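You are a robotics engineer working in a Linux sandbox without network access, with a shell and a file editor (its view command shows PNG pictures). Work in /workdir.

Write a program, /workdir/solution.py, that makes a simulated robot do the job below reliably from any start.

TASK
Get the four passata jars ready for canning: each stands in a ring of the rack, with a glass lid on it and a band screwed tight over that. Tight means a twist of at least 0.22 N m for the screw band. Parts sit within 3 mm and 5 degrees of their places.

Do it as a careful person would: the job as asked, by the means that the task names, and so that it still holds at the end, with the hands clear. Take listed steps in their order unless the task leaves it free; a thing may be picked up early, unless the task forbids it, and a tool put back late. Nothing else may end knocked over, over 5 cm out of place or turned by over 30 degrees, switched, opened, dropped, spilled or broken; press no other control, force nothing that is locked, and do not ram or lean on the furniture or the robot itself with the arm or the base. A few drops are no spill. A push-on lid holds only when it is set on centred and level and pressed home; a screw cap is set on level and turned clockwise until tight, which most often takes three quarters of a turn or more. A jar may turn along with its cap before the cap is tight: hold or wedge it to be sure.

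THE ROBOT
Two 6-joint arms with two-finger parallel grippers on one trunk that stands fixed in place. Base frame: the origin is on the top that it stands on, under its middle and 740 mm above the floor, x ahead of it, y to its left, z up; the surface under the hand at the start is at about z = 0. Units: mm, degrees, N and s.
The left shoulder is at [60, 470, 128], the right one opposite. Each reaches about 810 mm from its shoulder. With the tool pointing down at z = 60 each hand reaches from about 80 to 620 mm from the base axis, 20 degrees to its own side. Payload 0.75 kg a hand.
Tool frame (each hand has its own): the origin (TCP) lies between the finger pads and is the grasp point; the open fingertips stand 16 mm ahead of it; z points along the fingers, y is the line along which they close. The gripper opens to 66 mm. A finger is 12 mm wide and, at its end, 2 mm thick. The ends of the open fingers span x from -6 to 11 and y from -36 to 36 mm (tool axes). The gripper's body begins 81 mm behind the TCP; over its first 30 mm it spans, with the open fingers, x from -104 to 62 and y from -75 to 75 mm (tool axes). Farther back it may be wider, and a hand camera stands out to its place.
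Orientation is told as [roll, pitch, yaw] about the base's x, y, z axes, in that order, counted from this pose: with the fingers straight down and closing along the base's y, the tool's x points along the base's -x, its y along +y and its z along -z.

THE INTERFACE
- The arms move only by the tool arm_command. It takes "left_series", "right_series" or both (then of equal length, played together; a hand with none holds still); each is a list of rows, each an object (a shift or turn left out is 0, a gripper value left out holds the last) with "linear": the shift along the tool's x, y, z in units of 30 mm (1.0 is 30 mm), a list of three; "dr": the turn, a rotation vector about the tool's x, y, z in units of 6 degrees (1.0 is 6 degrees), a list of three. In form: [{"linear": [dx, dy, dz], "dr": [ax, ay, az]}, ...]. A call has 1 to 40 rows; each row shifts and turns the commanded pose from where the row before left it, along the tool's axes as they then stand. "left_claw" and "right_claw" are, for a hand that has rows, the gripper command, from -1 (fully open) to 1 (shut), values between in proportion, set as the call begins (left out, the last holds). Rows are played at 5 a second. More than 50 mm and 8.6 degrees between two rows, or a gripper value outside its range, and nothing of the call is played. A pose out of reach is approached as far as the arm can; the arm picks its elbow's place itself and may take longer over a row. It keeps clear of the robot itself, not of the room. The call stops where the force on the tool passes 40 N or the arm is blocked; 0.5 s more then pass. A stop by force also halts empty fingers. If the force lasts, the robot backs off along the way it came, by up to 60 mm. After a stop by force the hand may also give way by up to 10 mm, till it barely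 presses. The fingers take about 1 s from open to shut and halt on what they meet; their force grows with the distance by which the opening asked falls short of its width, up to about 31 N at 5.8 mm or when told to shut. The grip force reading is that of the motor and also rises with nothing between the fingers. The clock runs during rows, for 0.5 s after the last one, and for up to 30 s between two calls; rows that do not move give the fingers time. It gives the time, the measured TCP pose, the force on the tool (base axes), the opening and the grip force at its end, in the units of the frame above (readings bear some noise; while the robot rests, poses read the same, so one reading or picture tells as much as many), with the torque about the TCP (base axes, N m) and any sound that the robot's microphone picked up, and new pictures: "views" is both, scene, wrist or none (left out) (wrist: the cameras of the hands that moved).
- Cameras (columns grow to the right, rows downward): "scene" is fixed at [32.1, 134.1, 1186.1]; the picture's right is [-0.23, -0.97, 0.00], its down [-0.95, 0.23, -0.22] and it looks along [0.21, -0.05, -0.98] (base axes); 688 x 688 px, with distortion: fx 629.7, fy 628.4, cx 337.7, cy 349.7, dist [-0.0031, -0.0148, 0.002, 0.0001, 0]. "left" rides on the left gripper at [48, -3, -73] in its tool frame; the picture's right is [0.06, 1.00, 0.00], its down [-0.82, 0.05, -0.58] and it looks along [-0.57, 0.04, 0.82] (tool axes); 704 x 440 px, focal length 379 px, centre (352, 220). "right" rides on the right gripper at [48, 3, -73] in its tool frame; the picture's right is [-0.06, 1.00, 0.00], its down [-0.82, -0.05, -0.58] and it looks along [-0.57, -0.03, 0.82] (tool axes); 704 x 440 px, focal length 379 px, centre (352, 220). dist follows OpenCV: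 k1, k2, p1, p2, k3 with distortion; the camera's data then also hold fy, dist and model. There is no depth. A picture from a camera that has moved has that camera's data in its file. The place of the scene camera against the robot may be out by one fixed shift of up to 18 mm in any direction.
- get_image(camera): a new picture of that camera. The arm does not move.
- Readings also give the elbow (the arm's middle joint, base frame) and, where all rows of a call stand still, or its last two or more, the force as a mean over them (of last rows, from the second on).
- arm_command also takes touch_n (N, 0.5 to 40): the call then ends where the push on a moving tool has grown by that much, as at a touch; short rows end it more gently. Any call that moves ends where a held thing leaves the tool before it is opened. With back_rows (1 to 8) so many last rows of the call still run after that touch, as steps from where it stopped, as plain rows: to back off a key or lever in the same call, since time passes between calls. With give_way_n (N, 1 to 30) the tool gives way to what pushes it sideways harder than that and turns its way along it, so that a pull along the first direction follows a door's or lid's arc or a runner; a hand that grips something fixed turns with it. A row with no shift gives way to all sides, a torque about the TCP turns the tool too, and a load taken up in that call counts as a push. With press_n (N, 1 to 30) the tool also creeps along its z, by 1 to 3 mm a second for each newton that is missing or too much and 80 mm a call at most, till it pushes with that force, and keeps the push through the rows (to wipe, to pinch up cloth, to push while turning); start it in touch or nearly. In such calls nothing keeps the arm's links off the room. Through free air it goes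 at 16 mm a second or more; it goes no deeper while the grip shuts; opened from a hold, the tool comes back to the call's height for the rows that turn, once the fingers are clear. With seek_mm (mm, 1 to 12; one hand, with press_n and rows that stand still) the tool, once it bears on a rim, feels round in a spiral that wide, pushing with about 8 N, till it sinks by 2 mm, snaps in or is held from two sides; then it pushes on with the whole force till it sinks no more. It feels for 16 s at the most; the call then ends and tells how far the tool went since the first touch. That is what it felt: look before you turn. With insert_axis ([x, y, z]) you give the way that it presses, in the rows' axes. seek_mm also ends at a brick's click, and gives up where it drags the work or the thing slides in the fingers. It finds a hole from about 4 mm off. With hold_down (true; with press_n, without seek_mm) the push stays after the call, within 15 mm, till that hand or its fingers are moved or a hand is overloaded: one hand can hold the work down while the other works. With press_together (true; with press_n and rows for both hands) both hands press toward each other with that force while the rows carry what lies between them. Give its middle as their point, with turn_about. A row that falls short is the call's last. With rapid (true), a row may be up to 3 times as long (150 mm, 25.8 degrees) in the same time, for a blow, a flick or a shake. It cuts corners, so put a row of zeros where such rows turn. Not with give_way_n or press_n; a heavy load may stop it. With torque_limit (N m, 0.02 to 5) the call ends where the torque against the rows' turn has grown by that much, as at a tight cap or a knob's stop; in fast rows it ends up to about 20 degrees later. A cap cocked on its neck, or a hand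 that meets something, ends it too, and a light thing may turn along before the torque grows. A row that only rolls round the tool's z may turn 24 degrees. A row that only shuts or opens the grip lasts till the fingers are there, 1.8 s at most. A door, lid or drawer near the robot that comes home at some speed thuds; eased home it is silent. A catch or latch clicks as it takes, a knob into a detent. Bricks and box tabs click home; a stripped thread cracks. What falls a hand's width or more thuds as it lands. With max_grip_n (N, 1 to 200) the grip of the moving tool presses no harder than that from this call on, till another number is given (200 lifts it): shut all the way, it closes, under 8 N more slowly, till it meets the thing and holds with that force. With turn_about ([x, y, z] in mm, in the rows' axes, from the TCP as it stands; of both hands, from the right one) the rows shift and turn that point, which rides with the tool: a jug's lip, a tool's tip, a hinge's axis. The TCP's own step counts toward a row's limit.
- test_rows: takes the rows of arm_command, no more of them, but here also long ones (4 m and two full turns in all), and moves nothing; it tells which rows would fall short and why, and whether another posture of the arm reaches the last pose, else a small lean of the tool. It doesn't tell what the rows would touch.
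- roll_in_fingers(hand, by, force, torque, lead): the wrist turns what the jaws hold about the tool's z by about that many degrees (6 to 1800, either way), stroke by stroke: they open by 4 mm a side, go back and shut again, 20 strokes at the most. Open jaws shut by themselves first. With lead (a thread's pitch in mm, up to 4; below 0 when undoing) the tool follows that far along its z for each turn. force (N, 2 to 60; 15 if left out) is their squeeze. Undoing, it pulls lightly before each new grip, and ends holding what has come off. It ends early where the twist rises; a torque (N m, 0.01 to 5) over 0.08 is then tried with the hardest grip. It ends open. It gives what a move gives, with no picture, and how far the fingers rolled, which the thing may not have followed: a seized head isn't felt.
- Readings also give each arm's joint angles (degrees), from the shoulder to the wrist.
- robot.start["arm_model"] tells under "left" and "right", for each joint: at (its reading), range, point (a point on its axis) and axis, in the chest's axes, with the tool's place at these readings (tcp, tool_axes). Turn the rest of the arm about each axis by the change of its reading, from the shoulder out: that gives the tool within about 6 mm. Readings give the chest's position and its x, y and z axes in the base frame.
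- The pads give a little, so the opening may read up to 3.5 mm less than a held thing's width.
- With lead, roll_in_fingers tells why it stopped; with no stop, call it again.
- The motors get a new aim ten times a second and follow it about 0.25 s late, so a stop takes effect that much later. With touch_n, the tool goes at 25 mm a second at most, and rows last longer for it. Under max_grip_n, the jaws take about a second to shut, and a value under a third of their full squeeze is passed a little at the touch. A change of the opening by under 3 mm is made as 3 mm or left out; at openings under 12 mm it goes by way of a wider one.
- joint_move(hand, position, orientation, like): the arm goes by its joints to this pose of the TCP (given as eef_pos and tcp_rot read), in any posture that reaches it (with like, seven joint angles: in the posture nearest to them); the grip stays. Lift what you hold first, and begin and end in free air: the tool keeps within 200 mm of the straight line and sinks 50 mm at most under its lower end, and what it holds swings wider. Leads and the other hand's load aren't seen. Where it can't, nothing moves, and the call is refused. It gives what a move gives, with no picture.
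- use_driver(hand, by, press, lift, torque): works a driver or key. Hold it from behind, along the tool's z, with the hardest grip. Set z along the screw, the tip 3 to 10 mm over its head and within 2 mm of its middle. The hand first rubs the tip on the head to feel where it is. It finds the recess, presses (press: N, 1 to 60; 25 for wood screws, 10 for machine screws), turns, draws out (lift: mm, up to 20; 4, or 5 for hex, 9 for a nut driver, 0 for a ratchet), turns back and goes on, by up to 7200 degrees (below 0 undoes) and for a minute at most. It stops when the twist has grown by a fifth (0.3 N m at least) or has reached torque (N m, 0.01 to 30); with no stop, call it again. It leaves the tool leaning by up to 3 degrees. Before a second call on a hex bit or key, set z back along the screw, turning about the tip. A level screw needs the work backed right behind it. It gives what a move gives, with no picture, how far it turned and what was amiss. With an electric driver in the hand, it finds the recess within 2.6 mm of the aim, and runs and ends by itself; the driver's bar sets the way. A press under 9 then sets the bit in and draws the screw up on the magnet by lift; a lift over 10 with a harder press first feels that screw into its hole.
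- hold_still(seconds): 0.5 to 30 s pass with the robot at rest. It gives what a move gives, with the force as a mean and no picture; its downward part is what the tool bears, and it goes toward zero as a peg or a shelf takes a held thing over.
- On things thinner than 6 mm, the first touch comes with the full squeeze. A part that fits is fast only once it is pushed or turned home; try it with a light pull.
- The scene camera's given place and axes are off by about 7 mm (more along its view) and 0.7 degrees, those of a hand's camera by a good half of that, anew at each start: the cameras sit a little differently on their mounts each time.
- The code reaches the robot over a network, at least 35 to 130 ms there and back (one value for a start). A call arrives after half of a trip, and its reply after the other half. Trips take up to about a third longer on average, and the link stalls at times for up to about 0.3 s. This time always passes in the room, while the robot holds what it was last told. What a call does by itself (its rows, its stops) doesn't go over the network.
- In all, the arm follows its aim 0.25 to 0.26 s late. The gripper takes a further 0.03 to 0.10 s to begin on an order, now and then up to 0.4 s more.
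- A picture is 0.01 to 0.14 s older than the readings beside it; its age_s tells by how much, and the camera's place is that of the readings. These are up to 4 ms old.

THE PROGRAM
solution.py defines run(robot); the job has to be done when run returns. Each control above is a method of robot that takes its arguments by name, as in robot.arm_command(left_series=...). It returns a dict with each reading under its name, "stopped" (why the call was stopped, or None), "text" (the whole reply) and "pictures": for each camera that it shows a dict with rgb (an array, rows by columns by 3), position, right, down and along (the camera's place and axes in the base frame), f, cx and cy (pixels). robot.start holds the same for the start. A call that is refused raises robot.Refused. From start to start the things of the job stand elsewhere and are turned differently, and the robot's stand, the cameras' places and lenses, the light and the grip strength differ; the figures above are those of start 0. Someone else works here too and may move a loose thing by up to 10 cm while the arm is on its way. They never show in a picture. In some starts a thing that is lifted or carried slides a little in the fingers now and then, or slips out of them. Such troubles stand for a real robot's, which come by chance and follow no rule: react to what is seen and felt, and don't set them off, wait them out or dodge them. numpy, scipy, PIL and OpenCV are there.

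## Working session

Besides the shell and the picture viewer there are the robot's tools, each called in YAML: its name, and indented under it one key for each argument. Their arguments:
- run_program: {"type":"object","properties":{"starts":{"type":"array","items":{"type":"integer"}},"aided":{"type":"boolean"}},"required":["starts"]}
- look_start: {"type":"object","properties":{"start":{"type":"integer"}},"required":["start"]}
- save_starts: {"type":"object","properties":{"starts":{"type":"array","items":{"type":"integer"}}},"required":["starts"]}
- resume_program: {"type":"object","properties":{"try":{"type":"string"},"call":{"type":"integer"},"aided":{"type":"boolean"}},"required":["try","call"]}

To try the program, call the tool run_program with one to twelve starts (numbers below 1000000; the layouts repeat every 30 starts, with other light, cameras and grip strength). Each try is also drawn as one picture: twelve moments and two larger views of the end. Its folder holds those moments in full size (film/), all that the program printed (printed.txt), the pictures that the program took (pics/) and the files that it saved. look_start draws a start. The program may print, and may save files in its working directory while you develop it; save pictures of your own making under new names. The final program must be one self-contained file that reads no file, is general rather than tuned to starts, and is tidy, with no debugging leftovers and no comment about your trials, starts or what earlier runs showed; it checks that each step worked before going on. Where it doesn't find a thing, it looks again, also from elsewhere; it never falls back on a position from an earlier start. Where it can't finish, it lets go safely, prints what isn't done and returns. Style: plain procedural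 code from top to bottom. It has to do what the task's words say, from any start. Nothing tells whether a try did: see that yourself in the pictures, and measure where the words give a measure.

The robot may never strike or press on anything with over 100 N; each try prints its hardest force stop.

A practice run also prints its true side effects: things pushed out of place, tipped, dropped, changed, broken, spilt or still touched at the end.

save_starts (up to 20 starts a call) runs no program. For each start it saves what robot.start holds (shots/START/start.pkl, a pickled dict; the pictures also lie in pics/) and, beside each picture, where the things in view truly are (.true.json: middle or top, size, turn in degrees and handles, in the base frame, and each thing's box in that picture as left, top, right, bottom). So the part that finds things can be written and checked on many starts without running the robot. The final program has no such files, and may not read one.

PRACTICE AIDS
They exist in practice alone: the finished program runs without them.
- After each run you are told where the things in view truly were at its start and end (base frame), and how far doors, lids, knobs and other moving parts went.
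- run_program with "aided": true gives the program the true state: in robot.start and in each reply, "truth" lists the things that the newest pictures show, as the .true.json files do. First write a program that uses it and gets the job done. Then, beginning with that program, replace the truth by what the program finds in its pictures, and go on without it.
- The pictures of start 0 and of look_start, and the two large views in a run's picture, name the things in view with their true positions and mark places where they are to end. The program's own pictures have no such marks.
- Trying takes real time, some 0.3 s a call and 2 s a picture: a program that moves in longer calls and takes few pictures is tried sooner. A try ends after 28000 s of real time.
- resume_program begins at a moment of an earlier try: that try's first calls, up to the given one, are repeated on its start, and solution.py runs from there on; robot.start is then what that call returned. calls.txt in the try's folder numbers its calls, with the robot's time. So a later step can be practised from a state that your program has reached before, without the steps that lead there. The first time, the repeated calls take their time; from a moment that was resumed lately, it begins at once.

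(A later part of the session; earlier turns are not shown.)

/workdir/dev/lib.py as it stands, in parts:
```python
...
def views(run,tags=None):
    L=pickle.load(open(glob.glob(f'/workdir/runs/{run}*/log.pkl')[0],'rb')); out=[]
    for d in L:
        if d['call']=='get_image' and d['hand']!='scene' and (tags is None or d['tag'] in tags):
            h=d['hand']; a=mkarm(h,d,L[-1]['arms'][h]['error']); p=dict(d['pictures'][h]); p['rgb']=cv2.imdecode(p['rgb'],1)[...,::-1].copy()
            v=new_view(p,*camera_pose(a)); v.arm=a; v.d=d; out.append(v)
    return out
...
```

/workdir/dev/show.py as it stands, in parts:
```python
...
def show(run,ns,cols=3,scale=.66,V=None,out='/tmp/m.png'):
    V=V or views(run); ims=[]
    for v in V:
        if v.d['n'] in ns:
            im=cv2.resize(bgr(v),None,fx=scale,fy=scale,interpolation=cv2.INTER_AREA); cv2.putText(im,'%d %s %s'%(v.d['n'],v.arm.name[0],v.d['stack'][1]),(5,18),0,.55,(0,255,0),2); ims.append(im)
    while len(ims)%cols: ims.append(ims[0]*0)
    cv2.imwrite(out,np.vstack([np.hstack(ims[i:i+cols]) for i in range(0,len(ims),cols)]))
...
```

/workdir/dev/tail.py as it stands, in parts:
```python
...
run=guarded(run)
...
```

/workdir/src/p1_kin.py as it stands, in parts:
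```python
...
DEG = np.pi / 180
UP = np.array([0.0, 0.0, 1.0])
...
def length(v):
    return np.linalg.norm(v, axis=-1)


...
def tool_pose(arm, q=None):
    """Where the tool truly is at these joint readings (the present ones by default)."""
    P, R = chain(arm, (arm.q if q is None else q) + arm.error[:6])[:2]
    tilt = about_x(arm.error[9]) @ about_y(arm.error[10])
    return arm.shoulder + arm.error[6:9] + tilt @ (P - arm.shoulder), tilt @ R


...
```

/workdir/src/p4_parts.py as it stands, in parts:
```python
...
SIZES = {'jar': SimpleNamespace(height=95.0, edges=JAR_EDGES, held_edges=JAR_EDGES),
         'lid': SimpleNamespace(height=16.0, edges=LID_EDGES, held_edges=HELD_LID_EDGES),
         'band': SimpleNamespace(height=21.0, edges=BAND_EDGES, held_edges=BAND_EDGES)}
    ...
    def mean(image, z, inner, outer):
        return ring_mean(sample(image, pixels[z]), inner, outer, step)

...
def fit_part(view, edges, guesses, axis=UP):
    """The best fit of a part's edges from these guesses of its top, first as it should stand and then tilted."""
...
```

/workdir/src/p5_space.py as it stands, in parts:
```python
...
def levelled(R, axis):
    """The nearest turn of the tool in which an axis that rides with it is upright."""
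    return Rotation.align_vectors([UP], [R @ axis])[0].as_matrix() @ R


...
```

View /tmp/m.png

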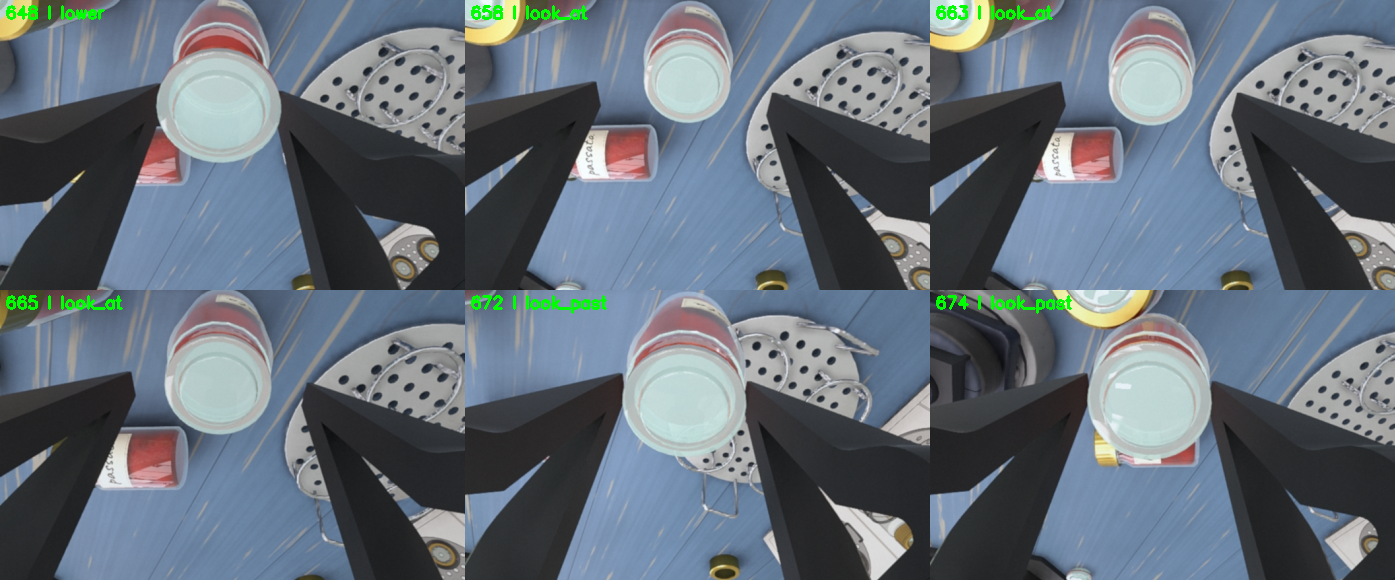

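```bash
cd /workdir; python3 dev/show.py 020_start15 c 369 382;python3 dev/show.py 020_start15 c 717 724; cat > /tmp/b.py <<'EOF'
import sys; sys.path.insert(0,'/workdir/dev')
from show import *
V=views('020_start15'); N=[v.d['n'] for v in V if 283<v.d['n']<300][:3]+[v.d['n'] for v in V if 368<v.d['n']<396][:4]+[v.d['n'] for v in V if 1062<v.d['n']<1075][:1]+[v.d['n'] for v in V if 700<v.d['n']<720][-1:]
print(N); show('',N,V=V)
for v in V:
    if v.d['n'] in N: print(v.d['n'],tool_pose(v.arm)[0].round(),[(t['name'][-3:],t['centre'],t['tilt'],t['foot_top_z']) for t in v.d['truth'] if length(np.array(t['centre'][:2])-tool_pose(v.arm)[0][:2])<40])
EOF
python3 /tmp/b.py
```

```text
369 r  lift take put_on [ 292.  -201.2   45.6] miss[-1.2 -0.8  0.5] F[-1.1, -2.0, 0.2] g52.0
370 r  travel go_to look_past [ 184.3 -126.5  176.7] miss[ 0.3 -0.4 -0.1] F[1.3, 0.6, 0.1] g52.0
371 r PIC look_past put_on [ 184.3 -126.5  176.7]  
372 r  lower put_on [ 101.5 -105.9  167. ] miss[ 1.3 -0.4 -1.5] F[-0.2, 0.1, -0.4] g52.0
373 r  step_to lower put_on [ 102.1 -105.5  147.9] miss[ 1.9 -0.  -1.6] F[-0.2, 0.5, -0.6] g52.0
374 r PIC lower put_on [ 102.1 -105.5  147.9]  
375 r  step_to lower put_on [  99.9 -106.9  142.9] miss[-0.3 -1.3  0.4] F[0.4, -0.1, -0.5] g52.0
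376 r  step_to lower put_on [  99.9 -105.9  136. ] miss[-0.2 -0.3  0.4] F[-0.5, -1.2, -0.4] g52.0
377 r  step_to lower put_on [  99.5 -105.9  128. ] miss[-0.6 -0.3 -0.5] F[0.3, -1.0, -0.8] g52.0
378 r  lower put_on [ 100.2 -104.   119. ] miss[0.1 1.6 4.4] F[-0.4, -0.9, 1.9] g51.8
379 r  lower put_on [ 101.3 -103.2  109.1] miss[1.1 2.4 8.6] F[1.1, -2.6, 10.3] g51.5
380 r  let_go put_on [ 101.1 -103.4  109.3] miss[-0.1 -0.3  0.2] F[0.5, -1.5, -0.6] g51.5
381 r  set_fingers let_go put_on [ 101.1 -103.4  109.3]  F[-1.0, 0.8, -1.1] g65.5
717 r  twist_tight twist_tight tighten [ 198.8 -165.9  244.8] miss[ 2.1 -2.4  0.3] F[1.7, -1.0, -3.0] g49.0
718 r  twist_tight twist_tight tighten [ 199.1 -166.1  244.9] miss[ 2.3 -2.6  0.3] F[2.4, -0.9, -2.7] g48.5
719 r  twist_tight twist_tight tighten [ 199.1 -166.4  244.7] miss[ 2.3 -2.9  0.2] F[1.8, -3.1, -4.7] g48.5
720 r  twist_tight twist_tight tighten [ 199.2 -166.7  244.9] miss[ 2.4 -3.2  0.3] F[1.6, -2.2, -4.1] g48.2
721 r  twist_tight twist_tight tighten [ 202.7 -167.   245.3] miss[ 5.9 -3.5  0.8] F[-0.8, -1.0, 0.0] g0.0
722 l  set_fingers withdraw_holder recover [ 195.4 -160.5  184.1]  F[1.3, 1.0, 0.3] g65.8
723 l  withdraw_holder recover [138.2 -32.3 166.6] miss[-13.6  -2.3  -2.9] F[0.3, 0.4, -0.8] g65.8
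[284, 287, 295, 371, 374, 384, 389, 1067]
284 [ 183. -127.  172.] [('lid', [177.0, -132.0, 160.0], 1, [151.0, 168.0])]
287 [ 100. -111.  163.] [('jar', [95.0, -112.0, 48.0], 0, [0.0, 95.0]), ('lid', [94.0, -117.0, 151.0], 5, [141.0, 162.0])]
295 [  16. -102.  172.] [('lid', [10.0, -107.0, 161.0], 5, [150.0, 171.0])]
371 [ 184. -126.  177.] [('and', [178.0, -131.0, 168.0], 0, [157.0, 178.0])]
374 [ 102. -106.  148.] [('jar', [95.0, -112.0, 48.0], 0, [0.0, 95.0]), ('lid', [95.0, -111.0, 96.0], 0, [88.0, 104.0]), ('and', [96.0, -110.0, 139.0], 0, [128.0, 150.0])]
384 [  99. -114.  160.] [('jar', [95.0, -111.0, 48.0], 0, [0.0, 95.0]), ('lid', [95.0, -110.0, 96.0], 0, [88.0, 104.0]), ('and', [95.0, -107.0, 101.0], 25, [80.0, 122.0])]
389 [ 109. -349.  316.] []
1067 [369.  53.  89.] [('and', [367.0, 48.0, 78.0], 0, [68.0, 89.0])]
```

View /tmp/m.png

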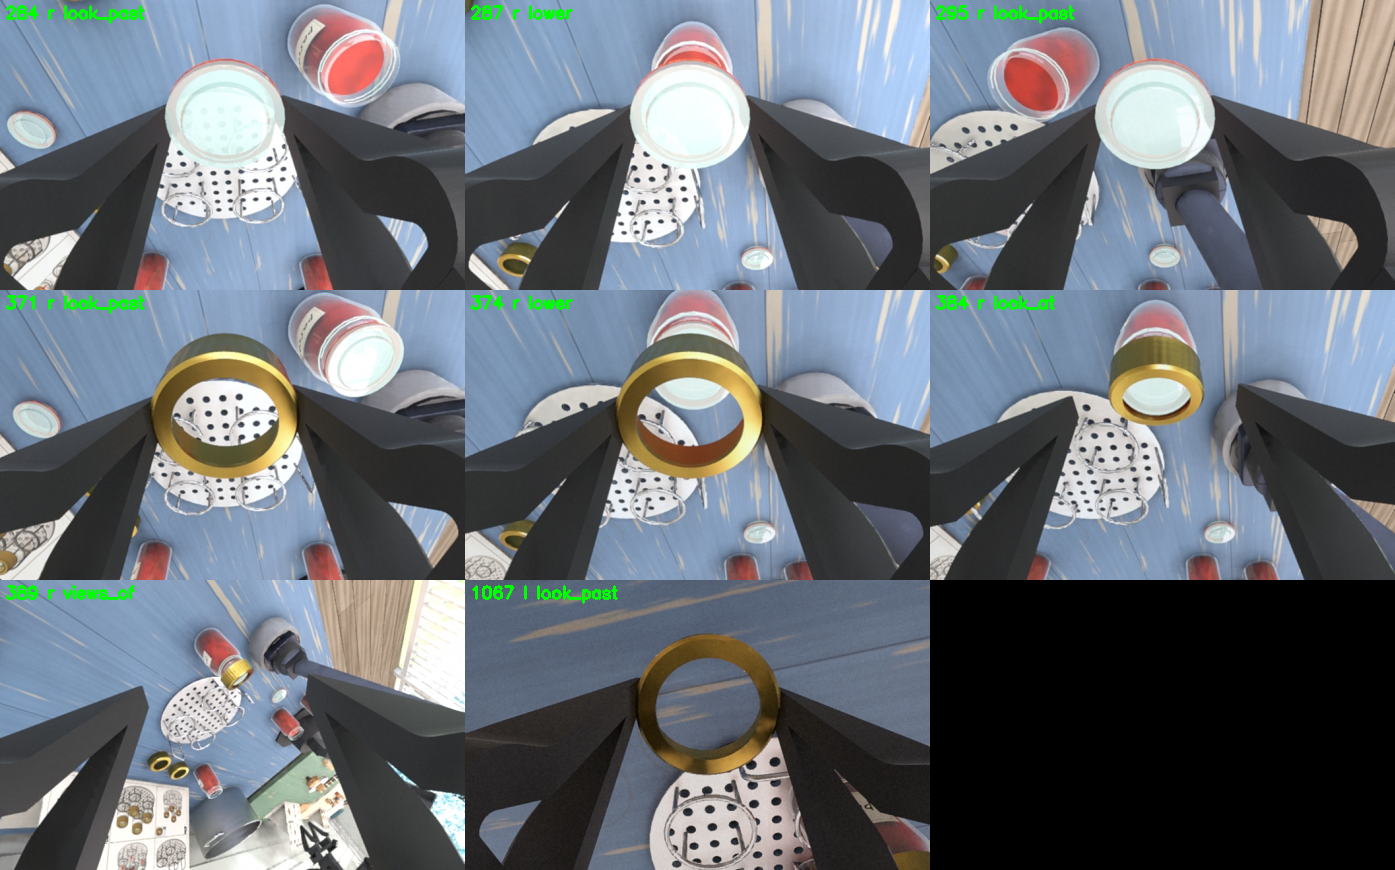

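```bash
cd /workdir; cat > /tmp/b.py <<'EOF'
import sys; sys.path.insert(0,'/workdir/dev')
from show import *
rows=[]
for run in('018','019','020_start15','020_start19','020_start24'):
    V=views(run); side=None
    for v in V:
        st=v.d['stack']; held=v.d['arms'][v.arm.name]['held']
        if 'put_on' in st and 'look_past' in st and 'place' in v.d: side=v
        if st[1]=='lower' and 'put_on' in st and side:
            P,R=tool_pose(v.arm); f=fit_part(v,SIZES[held].held_edges,[P+R@[0,0,z] for z in ((4,9) if held=='lid' else (-1,4))])
            T=[t for t in v.d['truth'] if length(np.array(t['centre'][:2])-P[:2])<25]
            th=[t for t in T if t['centre'][2]>112]; tj=[t for t in T if 'jar' in t['name']]
            if not th or not tj or f.share<.7: continue
            true=np.array(th[0]['centre'])-tj[0]['centre']; est=f.top-side.d['place']; e=(true-est)*[1,1,0]
            Rz=levelled(R,UP*-1) ; x=R[:,0]*[1,1,0]; x/=length(x); y=np.cross(-UP,x)
            sgn=np.sign((side.d['place']-tool_pose(side.arm)[0])@y)
            rows.append((e@x,e@y*sgn,e@y,side.d['place'][2]-(95 if held=='lid' else 104)))
            print(run[-2:],v.d['n'],v.arm.name[0],held,'lean %d'%(np.arcsin(R[2,0])/DEG),'side',sgn,np.round(rows[-1],1))
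print(np.mean(rows,0),np.std(rows,0))
EOF
python3 /tmp/b.py
```

```text
18 168 r band lean 0 side 1.0 [-1.  -0.1 -0.1 -0.9]
19 142 r lid lean -7 side 1.0 [ 1.2  0.   0.  -0.2]
19 171 r lid lean -7 side 1.0 [ 1.1 -0.3 -0.3 -0.7]
19 202 r lid lean -7 side 1.0 [ 1.   0.4  0.4 -0.7]
19 256 r lid lean -15 side 1.0 [ 0.  -0.2 -0.2 -0.1]
19 267 r lid lean -15 side -1.0 [ 0.2 -0.3  0.3 -0.1]
19 278 r lid lean -15 side -1.0 [ 0.5  0.4 -0.4 -0.2]
19 300 r band lean -15 side 1.0 [ 0.4 -0.5 -0.5 -0.4]
19 462 r lid lean -16 side 1.0 [ 1.1 -0.2 -0.2  0.4]
19 484 r band lean -15 side 1.0 [-0.2  0.3  0.3 -0.5]
19 661 r lid lean -15 side 1.0 [ 1.6 -1.1 -1.1  0.1]
19 671 r lid lean -16 side -1.0 [ 1.1  0.1 -0.1 -0.1]
19 693 r band lean 26 side -1.0 [ 0.4 -0.1  0.1 -0.2]
19 855 r lid lean -8 side 1.0 [ 0.8  0.1  0.1 -0.8]
19 879 r band lean 7 side 1.0 [-1.4 -0.5 -0.5 -0.3]
15 287 r lid lean 4 side 1.0 [ 1.5 -0.3 -0.3 -0.2]
15 298 r lid lean 4 side -1.0 [ 1.4  0.1 -0.1 -0.7]
15 309 r lid lean 4 side -1.0 [ 1.1  1.  -1.  -0.8]
15 350 r lid lean 0 side 1.0 [ 0.1 -0.1 -0.1 -0.7]
15 374 r band lean -1 side 1.0 [-1.8  1.2  1.2 -0.4]
15 433 r lid lean 0 side 1.0 [ 0.4 -0.1 -0.1 -0. ]
15 455 r band lean -23 side -1.0 [-1.1  0.9 -0.9  0.1]
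15 615 r lid lean 0 side 1.0 [ 1.1 -0.2 -0.2  0.1]
15 637 r band lean 0 side 1.0 [-2.   1.   1.   0.2]
15 906 r lid lean -23 side -1.0 [ 1.5 -1.2  1.2  1. ]
15 931 r band lean -7 side -1.0 [-0.4  1.4 -1.4  0.3]
19 158 l lid lean 0 side -1.0 [-0.4 -0.5  0.5 -0.1]
19 181 r band lean 0 side -1.0 [-2.1  1.5 -1.5 -0.4]
19 382 r lid lean 0 side 1.0 [ 0.8 -0.3 -0.3  0.3]
19 406 r band lean 0 side 1.0 [-2.4 -0.3 -0.3 -0.5]
19 648 l lid lean 0 side -1.0 [ 0.8  0.5 -0.5 -0.6]
24 139 l lid lean 0 side 1.0 [ 0.9 -0.3 -0.3  0.4]
24 164 r band lean -7 side -1.0 [-1.6  0.9 -0.9 -1. ]
24 316 r lid lean 0 side 1.0 [ 0.1 -0.6 -0.6  0.1]
24 339 r band lean 0 side 1.0 [-2.  -0.4 -0.4 -1.2]
24 545 r lid lean 0 side 1.0 [1.6 0.  0.  0.3]
24 567 r band lean -6 side 1.0 [ 0.6  2.   2.  -1.5]
24 728 r lid lean 0 side 1.0 [ 0.7 -0.1 -0.1  0.3]
24 750 r band lean 0 side 1.0 [-1.   1.9  1.9 -1.5]
[ 0.12  0.15 -0.08 -0.28] [1.18 0.74 0.75 0.53]
```

```bash
cd /workdir; ls; wc -l src/*.py; cat dev/build.sh; cat dev/tail.py; cat dev/pr.sh
```

```text
__pycache__
dev
pics
runs
shots
solution.py
src
start0
view
  136 src/p1_kin.py
  129 src/p2_motion.py
  145 src/p3_view.py
  134 src/p4_parts.py
  211 src/p5_space.py
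   51 src/p6_survey.py
  243 src/p7_carry.py
  265 src/p8_job.py
  106 src/p9_run.py
 1420 total
#!/bin/bash
# build.sh            -> clean solution;  build.sh dev < tail -> with harness and tail
cd /workdir; cat src/p*.py > solution.py
if [ "$1" = dev ]; then cat dev/harness.py - >> solution.py; fi
python3 -m py_compile solution.py
def wrapf(name,after=None,before=None):
    f=globals()[name]
    def g(*a,**k):
        if before: before(*a,**k)
        r=f(*a,**k)
        if after: after(r,*a,**k)
        return r
    globals()[name]=g
def fm(x): return np.round(x,1).tolist()
def _m(r,v,p):
    note(kind=p.kind,place=p.place.copy())
    if r is None or sys._getframe(3).f_code.co_name!='grip': print('   measure',p.kind,p.stage,fm(p.place),r and (fm(r.axis[:2]/DEG),float(round(r.share,2))))
wrapf('measure',_m)
wrapf('lower',lambda r,a,*_:print('   lower over %.1f'%r,'held',fm(a.held.top),'%.1f'%(a.held.axis[0]/DEG),'off',fm((tool_pose(a)[0]-held_pose(a,_[0],_[1])[0])[:2]),'F',DEV.last[a.name+'_contact_force']))
wrapf('take',lambda r,arms,t,p:print('   take',p.arm.name,p.part.kind,'merit %.0f'%p.merit,'lean %.0f'%(-p.arm.held.axis[0]/DEG),'gap',p.arm.gap))
wrapf('follow_rack',lambda r,v,t:print('   rack',r,fm(t.rack[:2]),'%.1f'%(t.yaw/DEG),sys._getframe(2).f_code.co_name))
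wrapf('find_again',lambda r,arms,t,p:print('   found again',p.kind,fm(p.place),any(q is p for q in t.parts),'t',DEV.time,tstr(truth_near(p.place))),lambda *a:setattr(DEV,'tag','find'))
wrapf('calibrate',None,lambda *a:setattr(DEV,'tag','cal'))
wrapf('survey',lambda r,a,table:print('t',DEV.time,*['%s%.1f'%(p.kind[0],p.score) for p in table.parts],len(table.backdrop)),lambda *a:setattr(DEV,'tag','survey'))
wrapf('advance',lambda r,a,t,jar:print('t',DEV.time,'call',DEV.n,jar.stage,fm(jar.place),tstr(truth_near(jar.place))),lambda a,t,jar:setattr(DEV,'tag',jar.stage))
_tt=twist_tight
def twist_tight(arm):
    n=len(LOG); r=_tt(arm); print('   twist',r,[(round(d[arm.name+'_joint angles'][6]),d[arm.name+'_ft_torque'][2]) for d in LOG[n:]][-9:],len(LOG)-n); return r
run=guarded(run)
wrapf('rack_stays',lambda r,*a:r or print('   rack_stays False',sys._getframe(2).f_code.co_name))
def _end(r,*a): print('.')
#!/bin/bash
# condensed prints: drop good measures
grep -v -E "measure .*, (1\.0|0\.9[0-9]*)\)$|rack True" runs/$1*/printed.txt | sed -E 's/ \(the readings are.*//; s/; the commanded pose.*//; s/'"'"'play'"'"', '"'"'follow'"'"', '"'"'follow'"'"', //; s/ \| lid [^|]*//' | cut -c1-${2:-170}
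```

```bash
cd /workdir; cat src/p1_kin.py src/p2_motion.py
```

```text
"""Closes four passata jars with glass lids and screw bands and stands them in the canning rack.

Each arm first calibrates itself against the holes of the rack. Then every jar is brought to a free
spot that both arms reach, gets its lid and band, is tightened while the other hand holds it, and is
stood in a ring. Lengths are in mm, forces in N, torques in N m; angles are radians unless named.
"""
from types import SimpleNamespace

import cv2
import numpy as np
from scipy.optimize import least_squares
from scipy.spatial.transform import Rotation

DEG = np.pi / 180
UP = np.array([0.0, 0.0, 1.0])

# The arm: link lengths, joint ranges, and how its soft joints give (per N m) and stick.
UPPER_ARM = np.array([59.55, 0.0, 300.0])
FOREARM = 300.0
HAND = 199.7
WRIST_TO_TOOL = np.array([[0.0, 0, 1], [0, 1, 0], [-1, 0, 0]])
JOINT_MIN = np.array([-165, -98, 22, -165, -98, -168]) * DEG
JOINT_MAX = np.array([165, 68, 172, 165, 120, 168]) * DEG
GIVE = np.array([0.15, 0.15, 0.16, 1.1, 0.7, 0.0]) * DEG
STICK = np.array([0.23, 0.58, 0.45, 0.12, 0.09, 0.32]) * DEG

# How far the arm may differ from its readings: joint zeros, base shift and tilt, camera shift and turn.
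ERROR_SPREAD = np.r_[np.array([1, 0.7, 0.7, 3, 2.5, 2]) * DEG, 8, 5, 2, [0.6 * DEG] * 2, [4] * 3, [0.4 * DEG] * 3]


class Trouble(Exception):
    """A step did not work out. Its further arguments are parts that have to be looked for."""


# ---------------------------------------------------------------- kinematics

def about_x(a):
    return np.array([[1, 0, 0], [0, np.cos(a), -np.sin(a)], [0, np.sin(a), np.cos(a)]])


def about_y(a):
    return np.array([[np.cos(a), 0, np.sin(a)], [0, 1, 0], [-np.sin(a), 0, np.cos(a)]])


def about_z(a):
    return np.array([[np.cos(a), -np.sin(a), 0], [np.sin(a), np.cos(a), 0], [0, 0, 1]])


def turn_matrix(vector):
    return Rotation.from_rotvec(vector).as_matrix()


def turn_vector(matrix):
    return Rotation.from_matrix(matrix).as_rotvec()


def length(v):
    return np.linalg.norm(v, axis=-1)


def wrapped(angle, period=2 * np.pi):
    return (angle + period / 2) % period - period / 2


def at_height(point, z):
    return np.array([point[0], point[1], z], float)


FINGERS_DOWN = np.diag([-1.0, 1.0, -1.0])


def chain(arm, q):
    """Tool place and axes as the robot reckons them, with a point on and the direction of each joint axis."""
    upper = about_z(q[0]) @ about_y(q[1])
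    fore = upper @ about_y(q[2] - np.pi / 2) @ about_x(q[3])
    hand = fore @ about_y(q[4]) @ about_x(q[5])
    elbow = arm.shoulder + upper @ UPPER_ARM
    wrist = elbow + fore[:, 0] * FOREARM
    points = np.array([arm.shoulder, arm.shoulder, elbow, wrist, wrist, wrist])
    axes = np.array([UP, upper[:, 1], upper[:, 1], fore[:, 0], fore[:, 1], hand[:, 0]])
    return wrist + hand[:, 0] * HAND, hand @ WRIST_TO_TOOL, points, axes


def tool_pose(arm, q=None):
    """Where the tool truly is at these joint readings (the present ones by default)."""
    P, R = chain(arm, (arm.q if q is None else q) + arm.error[:6])[:2]
    tilt = about_x(arm.error[9]) @ about_y(arm.error[10])
    return arm.shoulder + arm.error[6:9] + tilt @ (P - arm.shoulder), tilt @ R


def camera_pose(arm, q=None):
    P, R = tool_pose(arm, q)
    return P + R @ (arm.lens + arm.error[11:14]), R @ turn_matrix(arm.error[14:]) @ arm.lens_axes


def joints_for(arm, P, R):
    """Joint readings that truly put the tool at this pose, or None where it is out of reach."""
    tilt = about_x(arm.error[9]) @ about_y(arm.error[10])
    R = tilt.T @ R
    wrist = tilt.T @ (P - arm.shoulder - arm.error[6:9]) - R[:, 2] * HAND
    upper, crook = length(UPPER_ARM), np.arctan2(UPPER_ARM[0], UPPER_ARM[2])
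    cosine = (wrist @ wrist - upper ** 2 - FOREARM ** 2) / (2 * upper * FOREARM)
    if abs(cosine) > 1:
        return None
    bend = np.arccos(cosine)
    q0 = np.arctan2(wrist[1], wrist[0])
    q1 = np.arctan2(length(wrist[:2]), wrist[2]) - np.arctan2(FOREARM * np.sin(bend), upper + FOREARM * cosine) - crook
    q2 = bend + crook
    M = (about_z(q0) @ about_y(q1 + q2 - np.pi / 2)).T @ R @ WRIST_TO_TOOL.T
    side = -1 if M[2, 0] > 0 else 1
    q3 = np.arctan2(side * M[1, 0], -side * M[2, 0])
    q4 = side * np.arccos(np.clip(M[0, 0], -1, 1))
    q5 = np.arctan2(side * M[0, 1], side * M[0, 2])
    q = np.array([q0, q1, q2, q3, q4, q5]) - arm.error[:6]
    return q if np.all((q > JOINT_MIN) & (q < JOINT_MAX)) else None


def heading(arm, P):
    return np.arctan2(P[1] - arm.shoulder[1], P[0] - arm.shoulder[0])


def hand_axes(arm, P, roll=0.0, lean=0.0):
    """Fingers down at P, leaning away from the camera's side, then turned clockwise from the line of the arm."""
    return about_z(heading(arm, P) - roll) @ about_y(-lean) @ FINGERS_DOWN


def joint_loads(arm, q):
    """Torque on each joint from the weight of the arm and from the downward load on its tool."""
    P, R, points, axes = chain(arm, q)
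    shoulder, elbow, wrist = points[1:4]
    weights = [(7.8, shoulder + 0.7 * (elbow - shoulder), 2), (7.4, elbow + 0.65 * (wrist - elbow), 3),
               (6.9, wrist + 84 * R[:, 2] - 9 * R[:, 0], 6), (arm.load, P, 6)]
    torque = np.zeros(6)
    for weight, place, carried_by in weights:
        torque[:carried_by] += np.sum(np.cross(place - points, -weight * UP / 1000) * axes, axis=1)[:carried_by]
    return torque


# ---------------------------------------------------------------- moving

def new_arm(robot, name):
    sign = 1 if name == 'right' else -1
    arm = SimpleNamespace(robot=robot, name=name, sign=sign, shoulder=np.array([60.0, -470 * sign, 128]),
                          error=np.zeros(len(ERROR_SPREAD)), bias=np.zeros(6), load=0.0, command=None,
                          opening=66.0, held=None)
    take_readings(arm, robot.start)
    P, R = chain(arm, arm.q)[:2]
    picture = robot.start['pictures'][name]
    arm.lens = R.T @ (np.array(picture['position']) - P)
    arm.lens_axes = R.T @ picture_axes(picture)
    return arm


def take_readings(arm, reply):
    """Keeps the readings of a reply; the joint angles are refined with the finer reading of the tool's pose."""
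    a = np.array(reply[arm.name + '_joint angles']) * DEG
    q = a[[0, 1, 3, 4, 5, 6]] * [arm.sign, 1, 1, arm.sign, 1, arm.sign]
    P, R, points, axes = chain(arm, q)
    read_axes = Rotation.from_euler('xyz', reply[arm.name + '_tcp_rot'], degrees=True).as_matrix() @ FINGERS_DOWN
    slopes = np.vstack([np.cross(axes, P - points).T / 100, axes.T, np.eye(6)])
    misses = np.r_[(reply[arm.name + '_eef_pos'] - P) / 100, turn_vector(read_axes @ R.T), np.zeros(6)]
    arm.q = q + np.linalg.lstsq(slopes, misses, rcond=None)[0]
    arm.gap = reply[arm.name + '_finger_gap']
    arm.torque = np.array(reply[arm.name + '_ft_torque'])
    arm.stopped = reply.get('stopped') or ('a pose was out of reach' if 'out of reach' in reply.get('text', '') else None)


def aim_for(arm, q):
    """The joint command under which the soft arm comes to rest at q."""
    return q - GIVE * joint_loads(arm, q) - arm.bias


def swing_to(arm, q):
    """Lets the robot go to q by its joints, after which the pose that rows start from is known."""
    aim = aim_for(arm, q)
    P, R = chain(arm, aim)[:2]
    like = np.insert(aim * [arm.sign, 1, 1, arm.sign, 1, arm.sign], 2, 0) / DEG
    angles = Rotation.from_matrix(R @ FINGERS_DOWN).as_euler('xyz', degrees=True)
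    reply = arm.robot.joint_move(hand=arm.name, position=P.tolist(), orientation=angles.tolist(), like=like.tolist())
    take_readings(arm, reply)
    arm.command = (P, R)


def play(arm, aims, **options):
    """Sends joint commands as rows. Returns False where the robot stopped early."""
    if arm.command is None:
        swing_to(arm, arm.q)
    rows = []
    P, R = arm.command
    for aim in aims:
        to_P, to_R = chain(arm, aim)[:2]
        parts = int(max(length(to_P - P) / 48, length(turn_vector(R.T @ to_R)) / (8.4 * DEG))) + 1
        shift, turn = (to_P - P) / parts, turn_vector(R.T @ to_R) / parts
        for _ in range(parts):
            rows.append({'linear': (R.T @ shift / 30).tolist(), 'dr': (turn / (6 * DEG)).tolist()})
            R = R @ turn_matrix(turn)
        P, R = to_P, to_R
    for first in range(0, len(rows), 40):
        take_readings(arm, arm.robot.arm_command(**{arm.name + '_series': rows[first:first + 40]}, **options))
        if arm.stopped:
            arm.command = None
            return False
    arm.command = (P, R)
    return True


def follow(arm, path, **options):
    """Runs through joint positions, leading each joint by its friction, and comes to rest at the last."""
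    aims, before, lead = [], arm.q, np.zeros(6)
    for q in path:
        lead = np.where(abs(q - before) > 1e-4, np.clip((q - before) / 5e-4, -1, 1), lead)
        aims.append(aim_for(arm, q) + STICK * lead)
        before = q
    return play(arm, aims + [aims[-1]] * 2 + [aim_for(arm, path[-1])], **options)


def eased(steps):
    t = np.linspace(0, 1, int(np.ceil(1.5 * max(steps, 0.5))) + 1)[1:]
    return t * t * (3 - 2 * t)


def joint_path(arm, start, goal, speed=45.0):
    """Even turns of all joints; speed is in mm a row."""
    poses = [chain(arm, start + t * (goal - start)) for t in np.linspace(0, 1, 7)]
    way = sum(length(b[0] - a[0]) for a, b in zip(poses, poses[1:]))
    turn = sum(length(turn_vector(a[1].T @ b[1])) for a, b in zip(poses, poses[1:]))
    return [start + t * (goal - start) for t in eased(max(way / speed, turn / (8 * DEG)))]


def line_path(arm, P, R=None, speed=15.0):
    """A straight line of the tool from where it is; speed is in mm a row."""
    from_P, from_R = tool_pose(arm)
    turn = np.zeros(3) if R is None else turn_vector(R @ from_R.T)
    path = [joints_for(arm, from_P + t * (P - from_P), turn_matrix(t * turn) @ from_R)
            for t in eased(max(length(P - from_P) / speed, length(turn) / (8 * DEG)))]
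    if any(q is None for q in path):
        raise Trouble('the %s arm cannot reach %s' % (arm.name, np.round(P)))
    return path


def move(arm, path):
    if not follow(arm, path):
        raise Trouble('the %s arm was stopped: %s' % (arm.name, arm.stopped))


def step_to(arm, P, R=None, speed=10.0):
    """A straight move through free air, from which it is learnt how far the joints trail. Returns the miss."""
    path = line_path(arm, P, R, speed)
    move(arm, path)
    arm.bias = np.clip(arm.bias + 0.6 * (arm.q - path[-1]), -1.1 * DEG, 1.1 * DEG)
    return length(tool_pose(arm)[0] - P)


def settle(arm, P, R, within=1.5, speed=10.0):
    """Goes to a pose in free air and corrects its place until the readings agree with it."""
    for attempt in range(4):
        if step_to(arm, P, None if attempt else R, speed) < within:
            break


def set_fingers(arm, opening):
    """Opens or shuts the fingers to this width and waits for them."""
    rows = [{'linear': [0, 0, 0], 'dr': [0, 0, 0]}] * (3 + int(abs(opening - arm.gap) / 12))
    take_readings(arm, arm.robot.arm_command(**{arm.name + '_series': rows, arm.name + '_claw': 1 - opening / 33}))
    arm.opening = opening
```

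```bash
cd /workdir; cat src/p3_view.py src/p4_parts.py
```

```text
# ---------------------------------------------------------------- pictures

def picture_axes(picture):
    return Rotation.from_matrix(np.column_stack([picture[k] for k in ('right', 'down', 'along')])).as_matrix()


def new_view(picture, position, axes):
    return SimpleNamespace(rgb=np.asarray(picture['rgb'], np.float32), position=position, axes=axes,
                           focal=picture['f'], centre=np.array([picture['cx'], picture['cy']]) - 0.5)


def hand_view(arm):
    return new_view(arm.robot.get_image(camera=arm.name)['pictures'][arm.name], *camera_pose(arm))


def project(view, points):
    """Pixels of points in the base frame."""
    local = (points - view.position) @ view.axes
    return np.clip(local[..., :2] / np.maximum(local[..., 2:], 1e-3), -1.3, 1.3) * view.focal + view.centre


def sample(image, pixels, outside=0.0):
    """Values of an image at a two-dimensional array of pixels."""
    return cv2.remap(image, pixels.astype(np.float32), None, cv2.INTER_LINEAR, borderValue=[outside] * 4)


def plane_grid(low, high, z, step):
    x, y = np.meshgrid(np.arange(low[0], high[0], step), np.arange(low[1], high[1], step), indexing='ij')
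    return np.stack([x, y, np.full(x.shape, float(z))], axis=-1)


def circle(radius, count):
    a = np.linspace(0, 2 * np.pi, count, endpoint=False)
    return radius * np.column_stack([np.cos(a), np.sin(a), np.zeros(count)])


def ring_mean(image, inner, outer, step):
    """Mean of a top view over a ring round each of its points."""
    n = int(outer / step) + 1
    r = np.hypot(*np.mgrid[-n:n + 1, -n:n + 1]) * step
    kernel = (np.clip((outer - r) / step + 0.5, 0, 1) * np.clip((r - inner) / step + 0.5 + (inner == 0), 0, 1))
    return cv2.filter2D(image, -1, (kernel / kernel.sum()).astype(np.float32), borderType=cv2.BORDER_CONSTANT)


def peaks(score, least, apart):
    """Indices of the local maxima of a score, the best first."""
    tops = np.argwhere((score >= cv2.dilate(score, np.ones((2 * apart + 1,) * 2))) & (score > least))
    return tops[np.argsort(-score[tuple(tops.T)])]


# ---------------------------------------------------------------- the rack

RACK_RADIUS = 102.0
PLATE_TOP = 6.0
HOLE_PITCH = 18.0
RING_PLACES = 46.0 * np.array([[1, 1, 0], [1, -1, 0], [-1, 1, 0], [-1, -1, 0]])


def plate_likeness(view):
    """Near 1 on bright steel, near 0 on the blue table and on the dark robot."""
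    red, blue = view.rgb[..., 0], view.rgb[..., 2]
    return np.clip((red - 0.6 * blue) / (0.25 * np.percentile(blue, 75)) - 0.5, 0, 1).astype(np.float32)


def rack_candidates(view):
    """Rough places of bright discs of the rack's size, the likeliest first."""
    grid = plane_grid((-100, -450), (650, 450), PLATE_TOP, 4)
    plate = sample(plate_likeness(view), project(view, grid))
    score = ring_mean(plate, 0, 95, 4) - 1.5 * ring_mean(plate, 110, 130, 4)
    return [grid[tuple(i)] * [1, 1, 0] for i in peaks(score * (grid[..., 0] < 480), 0.1, 15)[:3]]


def hole_centres(view, near):
    """Centres of dark dots with bright steel all round them, on the plane of the rack's plate."""
    grid = plane_grid(near[:2] - 170, near[:2] + 170, PLATE_TOP, 0.7)
    top = sample(np.ascontiguousarray(view.rgb[..., 0]), project(view, grid))
    rim = np.zeros((21, 21), np.uint8)
    cv2.circle(rim, (10, 10), 10, 1)
    smooth = cv2.GaussianBlur(top, (0, 0), 2.0)
    steel = cv2.erode(smooth, rim)
    contrast = (steel - smooth) / (steel + 30)
    centres = []
    for i, j in peaks(contrast, 0.25, 10):
        window = np.s_[max(i - 9, 0):i + 10, max(j - 9, 0):j + 10]
        weight = np.clip(0.85 * steel[i, j] - top[window], 0, 0.4 * steel[i, j])
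        weight *= length(grid[window] - grid[i, j]) < 6.3
        if weight.any():
            centres.append(np.tensordot(weight, grid[window], 2) / weight.sum())
    return np.reshape(centres, (-1, 3))


def grow_lattice(dots, seed, yaw):
    """Numbers the dots by row and column, spreading out from one of them. Returns the numbers and which fit."""
    steps = dots - dots[seed]
    turned = steps @ about_z(yaw)[:2, :2]
    close = (length(steps) > 0.7 * HOLE_PITCH) & (length(steps) < 1.25 * HOLE_PITCH)
    if close.sum() < 3:
        return turned, np.zeros(len(dots), bool)
    skew = np.angle(np.exp(4j * np.arctan2(turned[close, 1], turned[close, 0])).sum()) / 4
    index = turned @ about_z(skew)[:2, :2] / length(steps[close]).mean()
    for reach in (1.6, 2.4, 3.3, 4.5, 6, 12, 12):
        fits = (length(index - np.round(index)) < 0.27) & (length(index) < reach)
        if fits.sum() < 10:
            terms = np.column_stack([steps, np.ones(len(dots))])
            index = terms @ np.linalg.lstsq(terms[fits], np.round(index[fits]), rcond=None)[0]
        else:
            mapping = cv2.findHomography(steps[fits], np.round(index[fits]), cv2.LMEDS)[0]
            if mapping is None:
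                break
            index = cv2.perspectiveTransform(steps[None], mapping)[0]
    return np.round(index), (length(index - np.round(index)) < 0.08) & (length(index) < 11)


def see_rack(view, near, yaw):
    """The rack's middle and axes in the camera's frame, from its grid of holes; None where they don't show."""
    dots = hole_centres(view, near)
    if len(dots) < 12:
        return None
    seeds = np.argsort(-(length(dots[:, None] - dots) < 2.3 * HOLE_PITCH).sum(axis=1))[:6]
    index, fits = max((grow_lattice(dots[:, :2], seed, yaw) for seed in seeds), key=lambda found: found[1].sum())
    index, pixels = index[fits], project(view, dots[fits])
    if len(np.unique(index, axis=0)) < 12 or np.ptp(index, axis=0).min() < 3:
        return None
    mapping = cv2.findHomography(index, pixels)[0]
    plate, outline = plate_likeness(view), circle(1 / HOLE_PITCH, 90)[None, :, :2]
    choices = []
    for middle in plane_grid(index.max(axis=0) - 5.5, index.min(axis=0) + 6, 0, 1).reshape(-1, 3)[:, :2]:
        inside, outside = (sample(plate, cv2.perspectiveTransform(middle + outline * r, mapping), np.nan)
                           for r in (RACK_RADIUS - 5, RACK_RADIUS + 5))
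        choices.append((np.nansum(inside - outside) - 5 * np.sum(length(index - middle) > 5), *middle))
    if not choices or max(choices)[0] < 8:
        return None
    holes = np.column_stack([(index - max(choices)[1:]) * HOLE_PITCH, np.full(len(index), PLATE_TOP)])
    rays = (pixels - view.centre) / view.focal
    turn, shift = turn_vector(view.axes.T @ about_z(yaw)), view.axes.T @ (near - view.position)
    for _ in range(4):
        _, turn, shift = cv2.solvePnP(holes, rays, np.eye(3), None, turn.copy(), shift.copy(), True)
        miss = length(cv2.projectPoints(holes, turn, shift, np.eye(3), None)[0][:, 0] - rays) * view.focal
        good = miss < max(0.25, 2.2 * np.median(miss))
        holes, rays = holes[good], rays[good]
    if len(holes) < 10 or np.median(miss) > 0.5:
        return None
    return SimpleNamespace(middle=shift.ravel(), axes=turn_matrix(turn.ravel()), holes=len(holes), miss=np.median(miss))


# ---------------------------------------------------------------- the parts

# Each edge is an arc round the part's axis: radius, depth under its top, bearings from the camera's side
# in degrees, the colour that changes there, whether that colour rises (1) or falls (-1) outwards, and
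# whether it is the innermost such change rather than the strongest.
JAR_EDGES = [(20.2, -0.2, (0, 55), 'red', -1, True), (20.2, 13.7, (105, 180), 'red', -1, True)]
LID_EDGES = [(23.55, 9.6, (0, 48), 'red', -1, False), (22.9, 4.3, (85, 180), 'pale', -1, False)]
HELD_LID_EDGES = [(22.7, 8.9, (0, 52), 'red', 1, True), LID_EDGES[1]]
BAND_EDGES = [(18.7, -0.4, (0, 75), 'warm', 1, False), (25.55, 0.2, (115, 180), 'warm', -1, False)]
SIZES = {'jar': SimpleNamespace(height=95.0, edges=JAR_EDGES, held_edges=JAR_EDGES),
         'lid': SimpleNamespace(height=16.0, edges=LID_EDGES, held_edges=HELD_LID_EDGES),
         'band': SimpleNamespace(height=21.0, edges=BAND_EDGES, held_edges=BAND_EDGES)}
PART_RADIUS = 28.0

# The height of a jar's top with the lid on, with the band laid on, and with the band screwed down.
LID_ON, BAND_ON, BAND_DOWN = 104.0, 109.0, 103.0


def colours(view):
    """Maps of the colours that tell the parts from the blue table."""
    r, g, b = np.moveaxis(view.rgb, -1, 0)
    return {'red': (r - g) / (r + g + 20), 'gold': 2 * (np.minimum(r, g) - b) / (r + g + 20),
            'blue': (b - r) / (b + r + 20), 'pale': g / 255, 'warm': (r - b) / 255}


def step_up(image, low, high):
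    return np.clip((image - low) / (high - low), 0, 1).astype(np.float32)


def table_likeness(colour):
    """Near 1 where the picture shows the blue table, judged against the table's own hue in it."""
    bluish = colour['blue'][(colour['blue'] > 0.06) & (colour['pale'] > 0.35)]
    hue = np.median(bluish) if bluish.size > 5000 else 0.2
    return step_up(colour['blue'], 0.4 * hue, 0.6 * hue)


def part_evidence(view, low, high, floor, step):
    """For each kind, a top view of how much the picture speaks for (up to 1) or against one standing there."""
    colour = colours(view)
    table = table_likeness(colour)
    light = np.median(colour['pale'][table > 0.9]) if table.mean() > 0.02 else 0.6
    red, gold = step_up(colour['red'], 0.15, 0.35), step_up(colour['gold'], 0.15, 0.35)
    pale = step_up(colour['pale'] / light, 1.0, 1.15) * (1 - table) * (1 - step_up(colour['gold'], 0.08, 0.16))
    pixels = {z: project(view, plane_grid(low, high, floor + z, step)) for z in (13, 21, 45, 80)}

    def mean(image, z, inner, outer):
        return ring_mean(sample(image, pixels[z]), inner, outer, step)

    def verdict(likeness, around, bare):
        return step_up(likeness, 0.55, 1) * step_up(around, 0.15, 0.4) - step_up(bare, 0.4, 0.8)

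    jar = 0.6 * mean(red, 80, 0, 20) + 0.2 * mean(red, 45, 0, 22) + 0.2 * mean(red, 13, 0, 22) \
        - 0.3 * mean(red, 80, 26, 34)
    lid = mean(pale, 13, 0, 22) - mean(pale, 13, 27, 35)
    band = mean(gold, 21, 19, 25) - 0.5 * mean(gold, 21, 0, 16) - 0.5 * mean(gold, 21, 28, 33)
    return {'jar': verdict(jar + 0.15, mean(table, 80, 32, 50), mean(table, 80, 0, 18)),
            'lid': verdict(lid, mean(table, 13, 28, 40), mean(table, 13, 0, 18)),
            'band': verdict(band + 0.15, mean(table, 21, 30, 45), mean(table, 21, 20, 25))}


def spot_parts(views, low, high, floor=0.0, step=3.0):
    """The parts that these pictures show at a floor's height between two corners, the surest first."""
    evidence = [part_evidence(view, low, high, floor, step) for view in views]
    found = []
    for kind, size in SIZES.items():
        score = sum(e[kind] for e in evidence)
        for index in peaks(score, 0.25, int(30 / step)):
            found.append(SimpleNamespace(kind=kind, place=at_height(low + index * step, floor + size.height),
                                         score=score[tuple(index)], stage='open' if kind == 'jar' else 'loose',
                                         lifted=False, ring=None, setbacks=0))
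    parts = []
    for part in sorted(found, key=lambda p: -p.score):
        if all(length(part.place[:2] - other.place[:2]) > 35 for other in parts):
            parts.append(part)
    return parts


def edge_points(view, colour, edges, top, axis, width):
    """Rays through the edges near the arcs of a part, with the radius and depth of each one's arc."""
    toward = np.cross(axis, np.cross(view.position - top, axis))
    toward /= length(toward)
    offsets = np.arange(-width - 1, width + 1, 0.1)
    found = []
    for radius, depth, (first, last), name, sense, innermost in edges:
        a = np.arange(first + 2, last, 4) * DEG
        a = np.r_[a, -a][:, None]
        outward = np.cos(a) * toward + np.sin(a) * np.cross(axis, toward)
        points = top - depth * axis + outward[:, None] * (radius + offsets[:, None])
        profile = cv2.GaussianBlur(sample(colour[name], project(view, points), np.nan), (15, 1), 3)
        rise = np.nan_to_num(sense * (profile[:, 8:] - profile[:, :-8]))[:, 6:-6]
        strong = (rise > 0.45 * rise.max(axis=1, keepdims=True)) & (rise >= cv2.dilate(rise, np.ones((1, 9))))
        for row, best in enumerate(strong.argmax(axis=1) if innermost else rise.argmax(axis=1)):
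            found.append((*(points[row, best + 10] - view.position), radius, depth, rise[row, best] > 0.04))
    return np.array(found)


def fit_edges(view, colour, edges, top, axis, early_tilt):
    """The middle of a part's top and its axis, fitted to its edges, and the share of the edges that agree."""
    across = np.linalg.svd(axis[None])[2][1:]

    def pose(values):
        tilted = axis + values[3:] @ across
        return top + values[:3], tilted / length(tilted)

    def misses(values, points, tilt):
        middle, up = pose(values)
        rays, radii, depths = points[:, :3], points[:, 3], points[:, 4]
        along = ((middle - view.position) @ up - depths) / (rays @ up)
        off = length(view.position + rays * along[:, None] - (middle - depths[:, None] * up)) - radii
        return np.r_[off, values[:3] @ axis / 6, values[3:] / tilt]

    values = np.zeros(5)
    for width, tilt in ((5.0, early_tilt), (3.0, early_tilt), (1.5, 3 * DEG), (1.0, 3 * DEG)):
        points = edge_points(view, colour, edges, *pose(values), width)
        clear = points[points[:, 5] > 0]
        if len(clear) < 12:
            return SimpleNamespace(top=top, axis=axis, share=0.0)
        values = least_squares(misses, values, args=(clear, tilt), loss='cauchy', f_scale=0.25 * width,
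                               x_scale=[1, 1, 1, 0.03, 0.03], max_nfev=15).x
    middle, up = pose(values)
    return SimpleNamespace(top=middle, axis=up, share=np.sum(abs(misses(values, clear, tilt)[:-3]) < 0.35) / len(points))


def fit_part(view, edges, guesses, axis=UP):
    """The best fit of a part's edges from these guesses of its top, first as it should stand and then tilted."""
    colour, fits = colours(view), []
    for early_tilt in (0.001, 4 * DEG):
        for top in guesses:
            fits.append(fit_edges(view, colour, edges, top, axis, early_tilt))
            if fits[-1].share > 0.9:
                return fits[-1]
    return max(fits, key=lambda fit: fit.share - length(np.cross(fit.axis, axis)))
```

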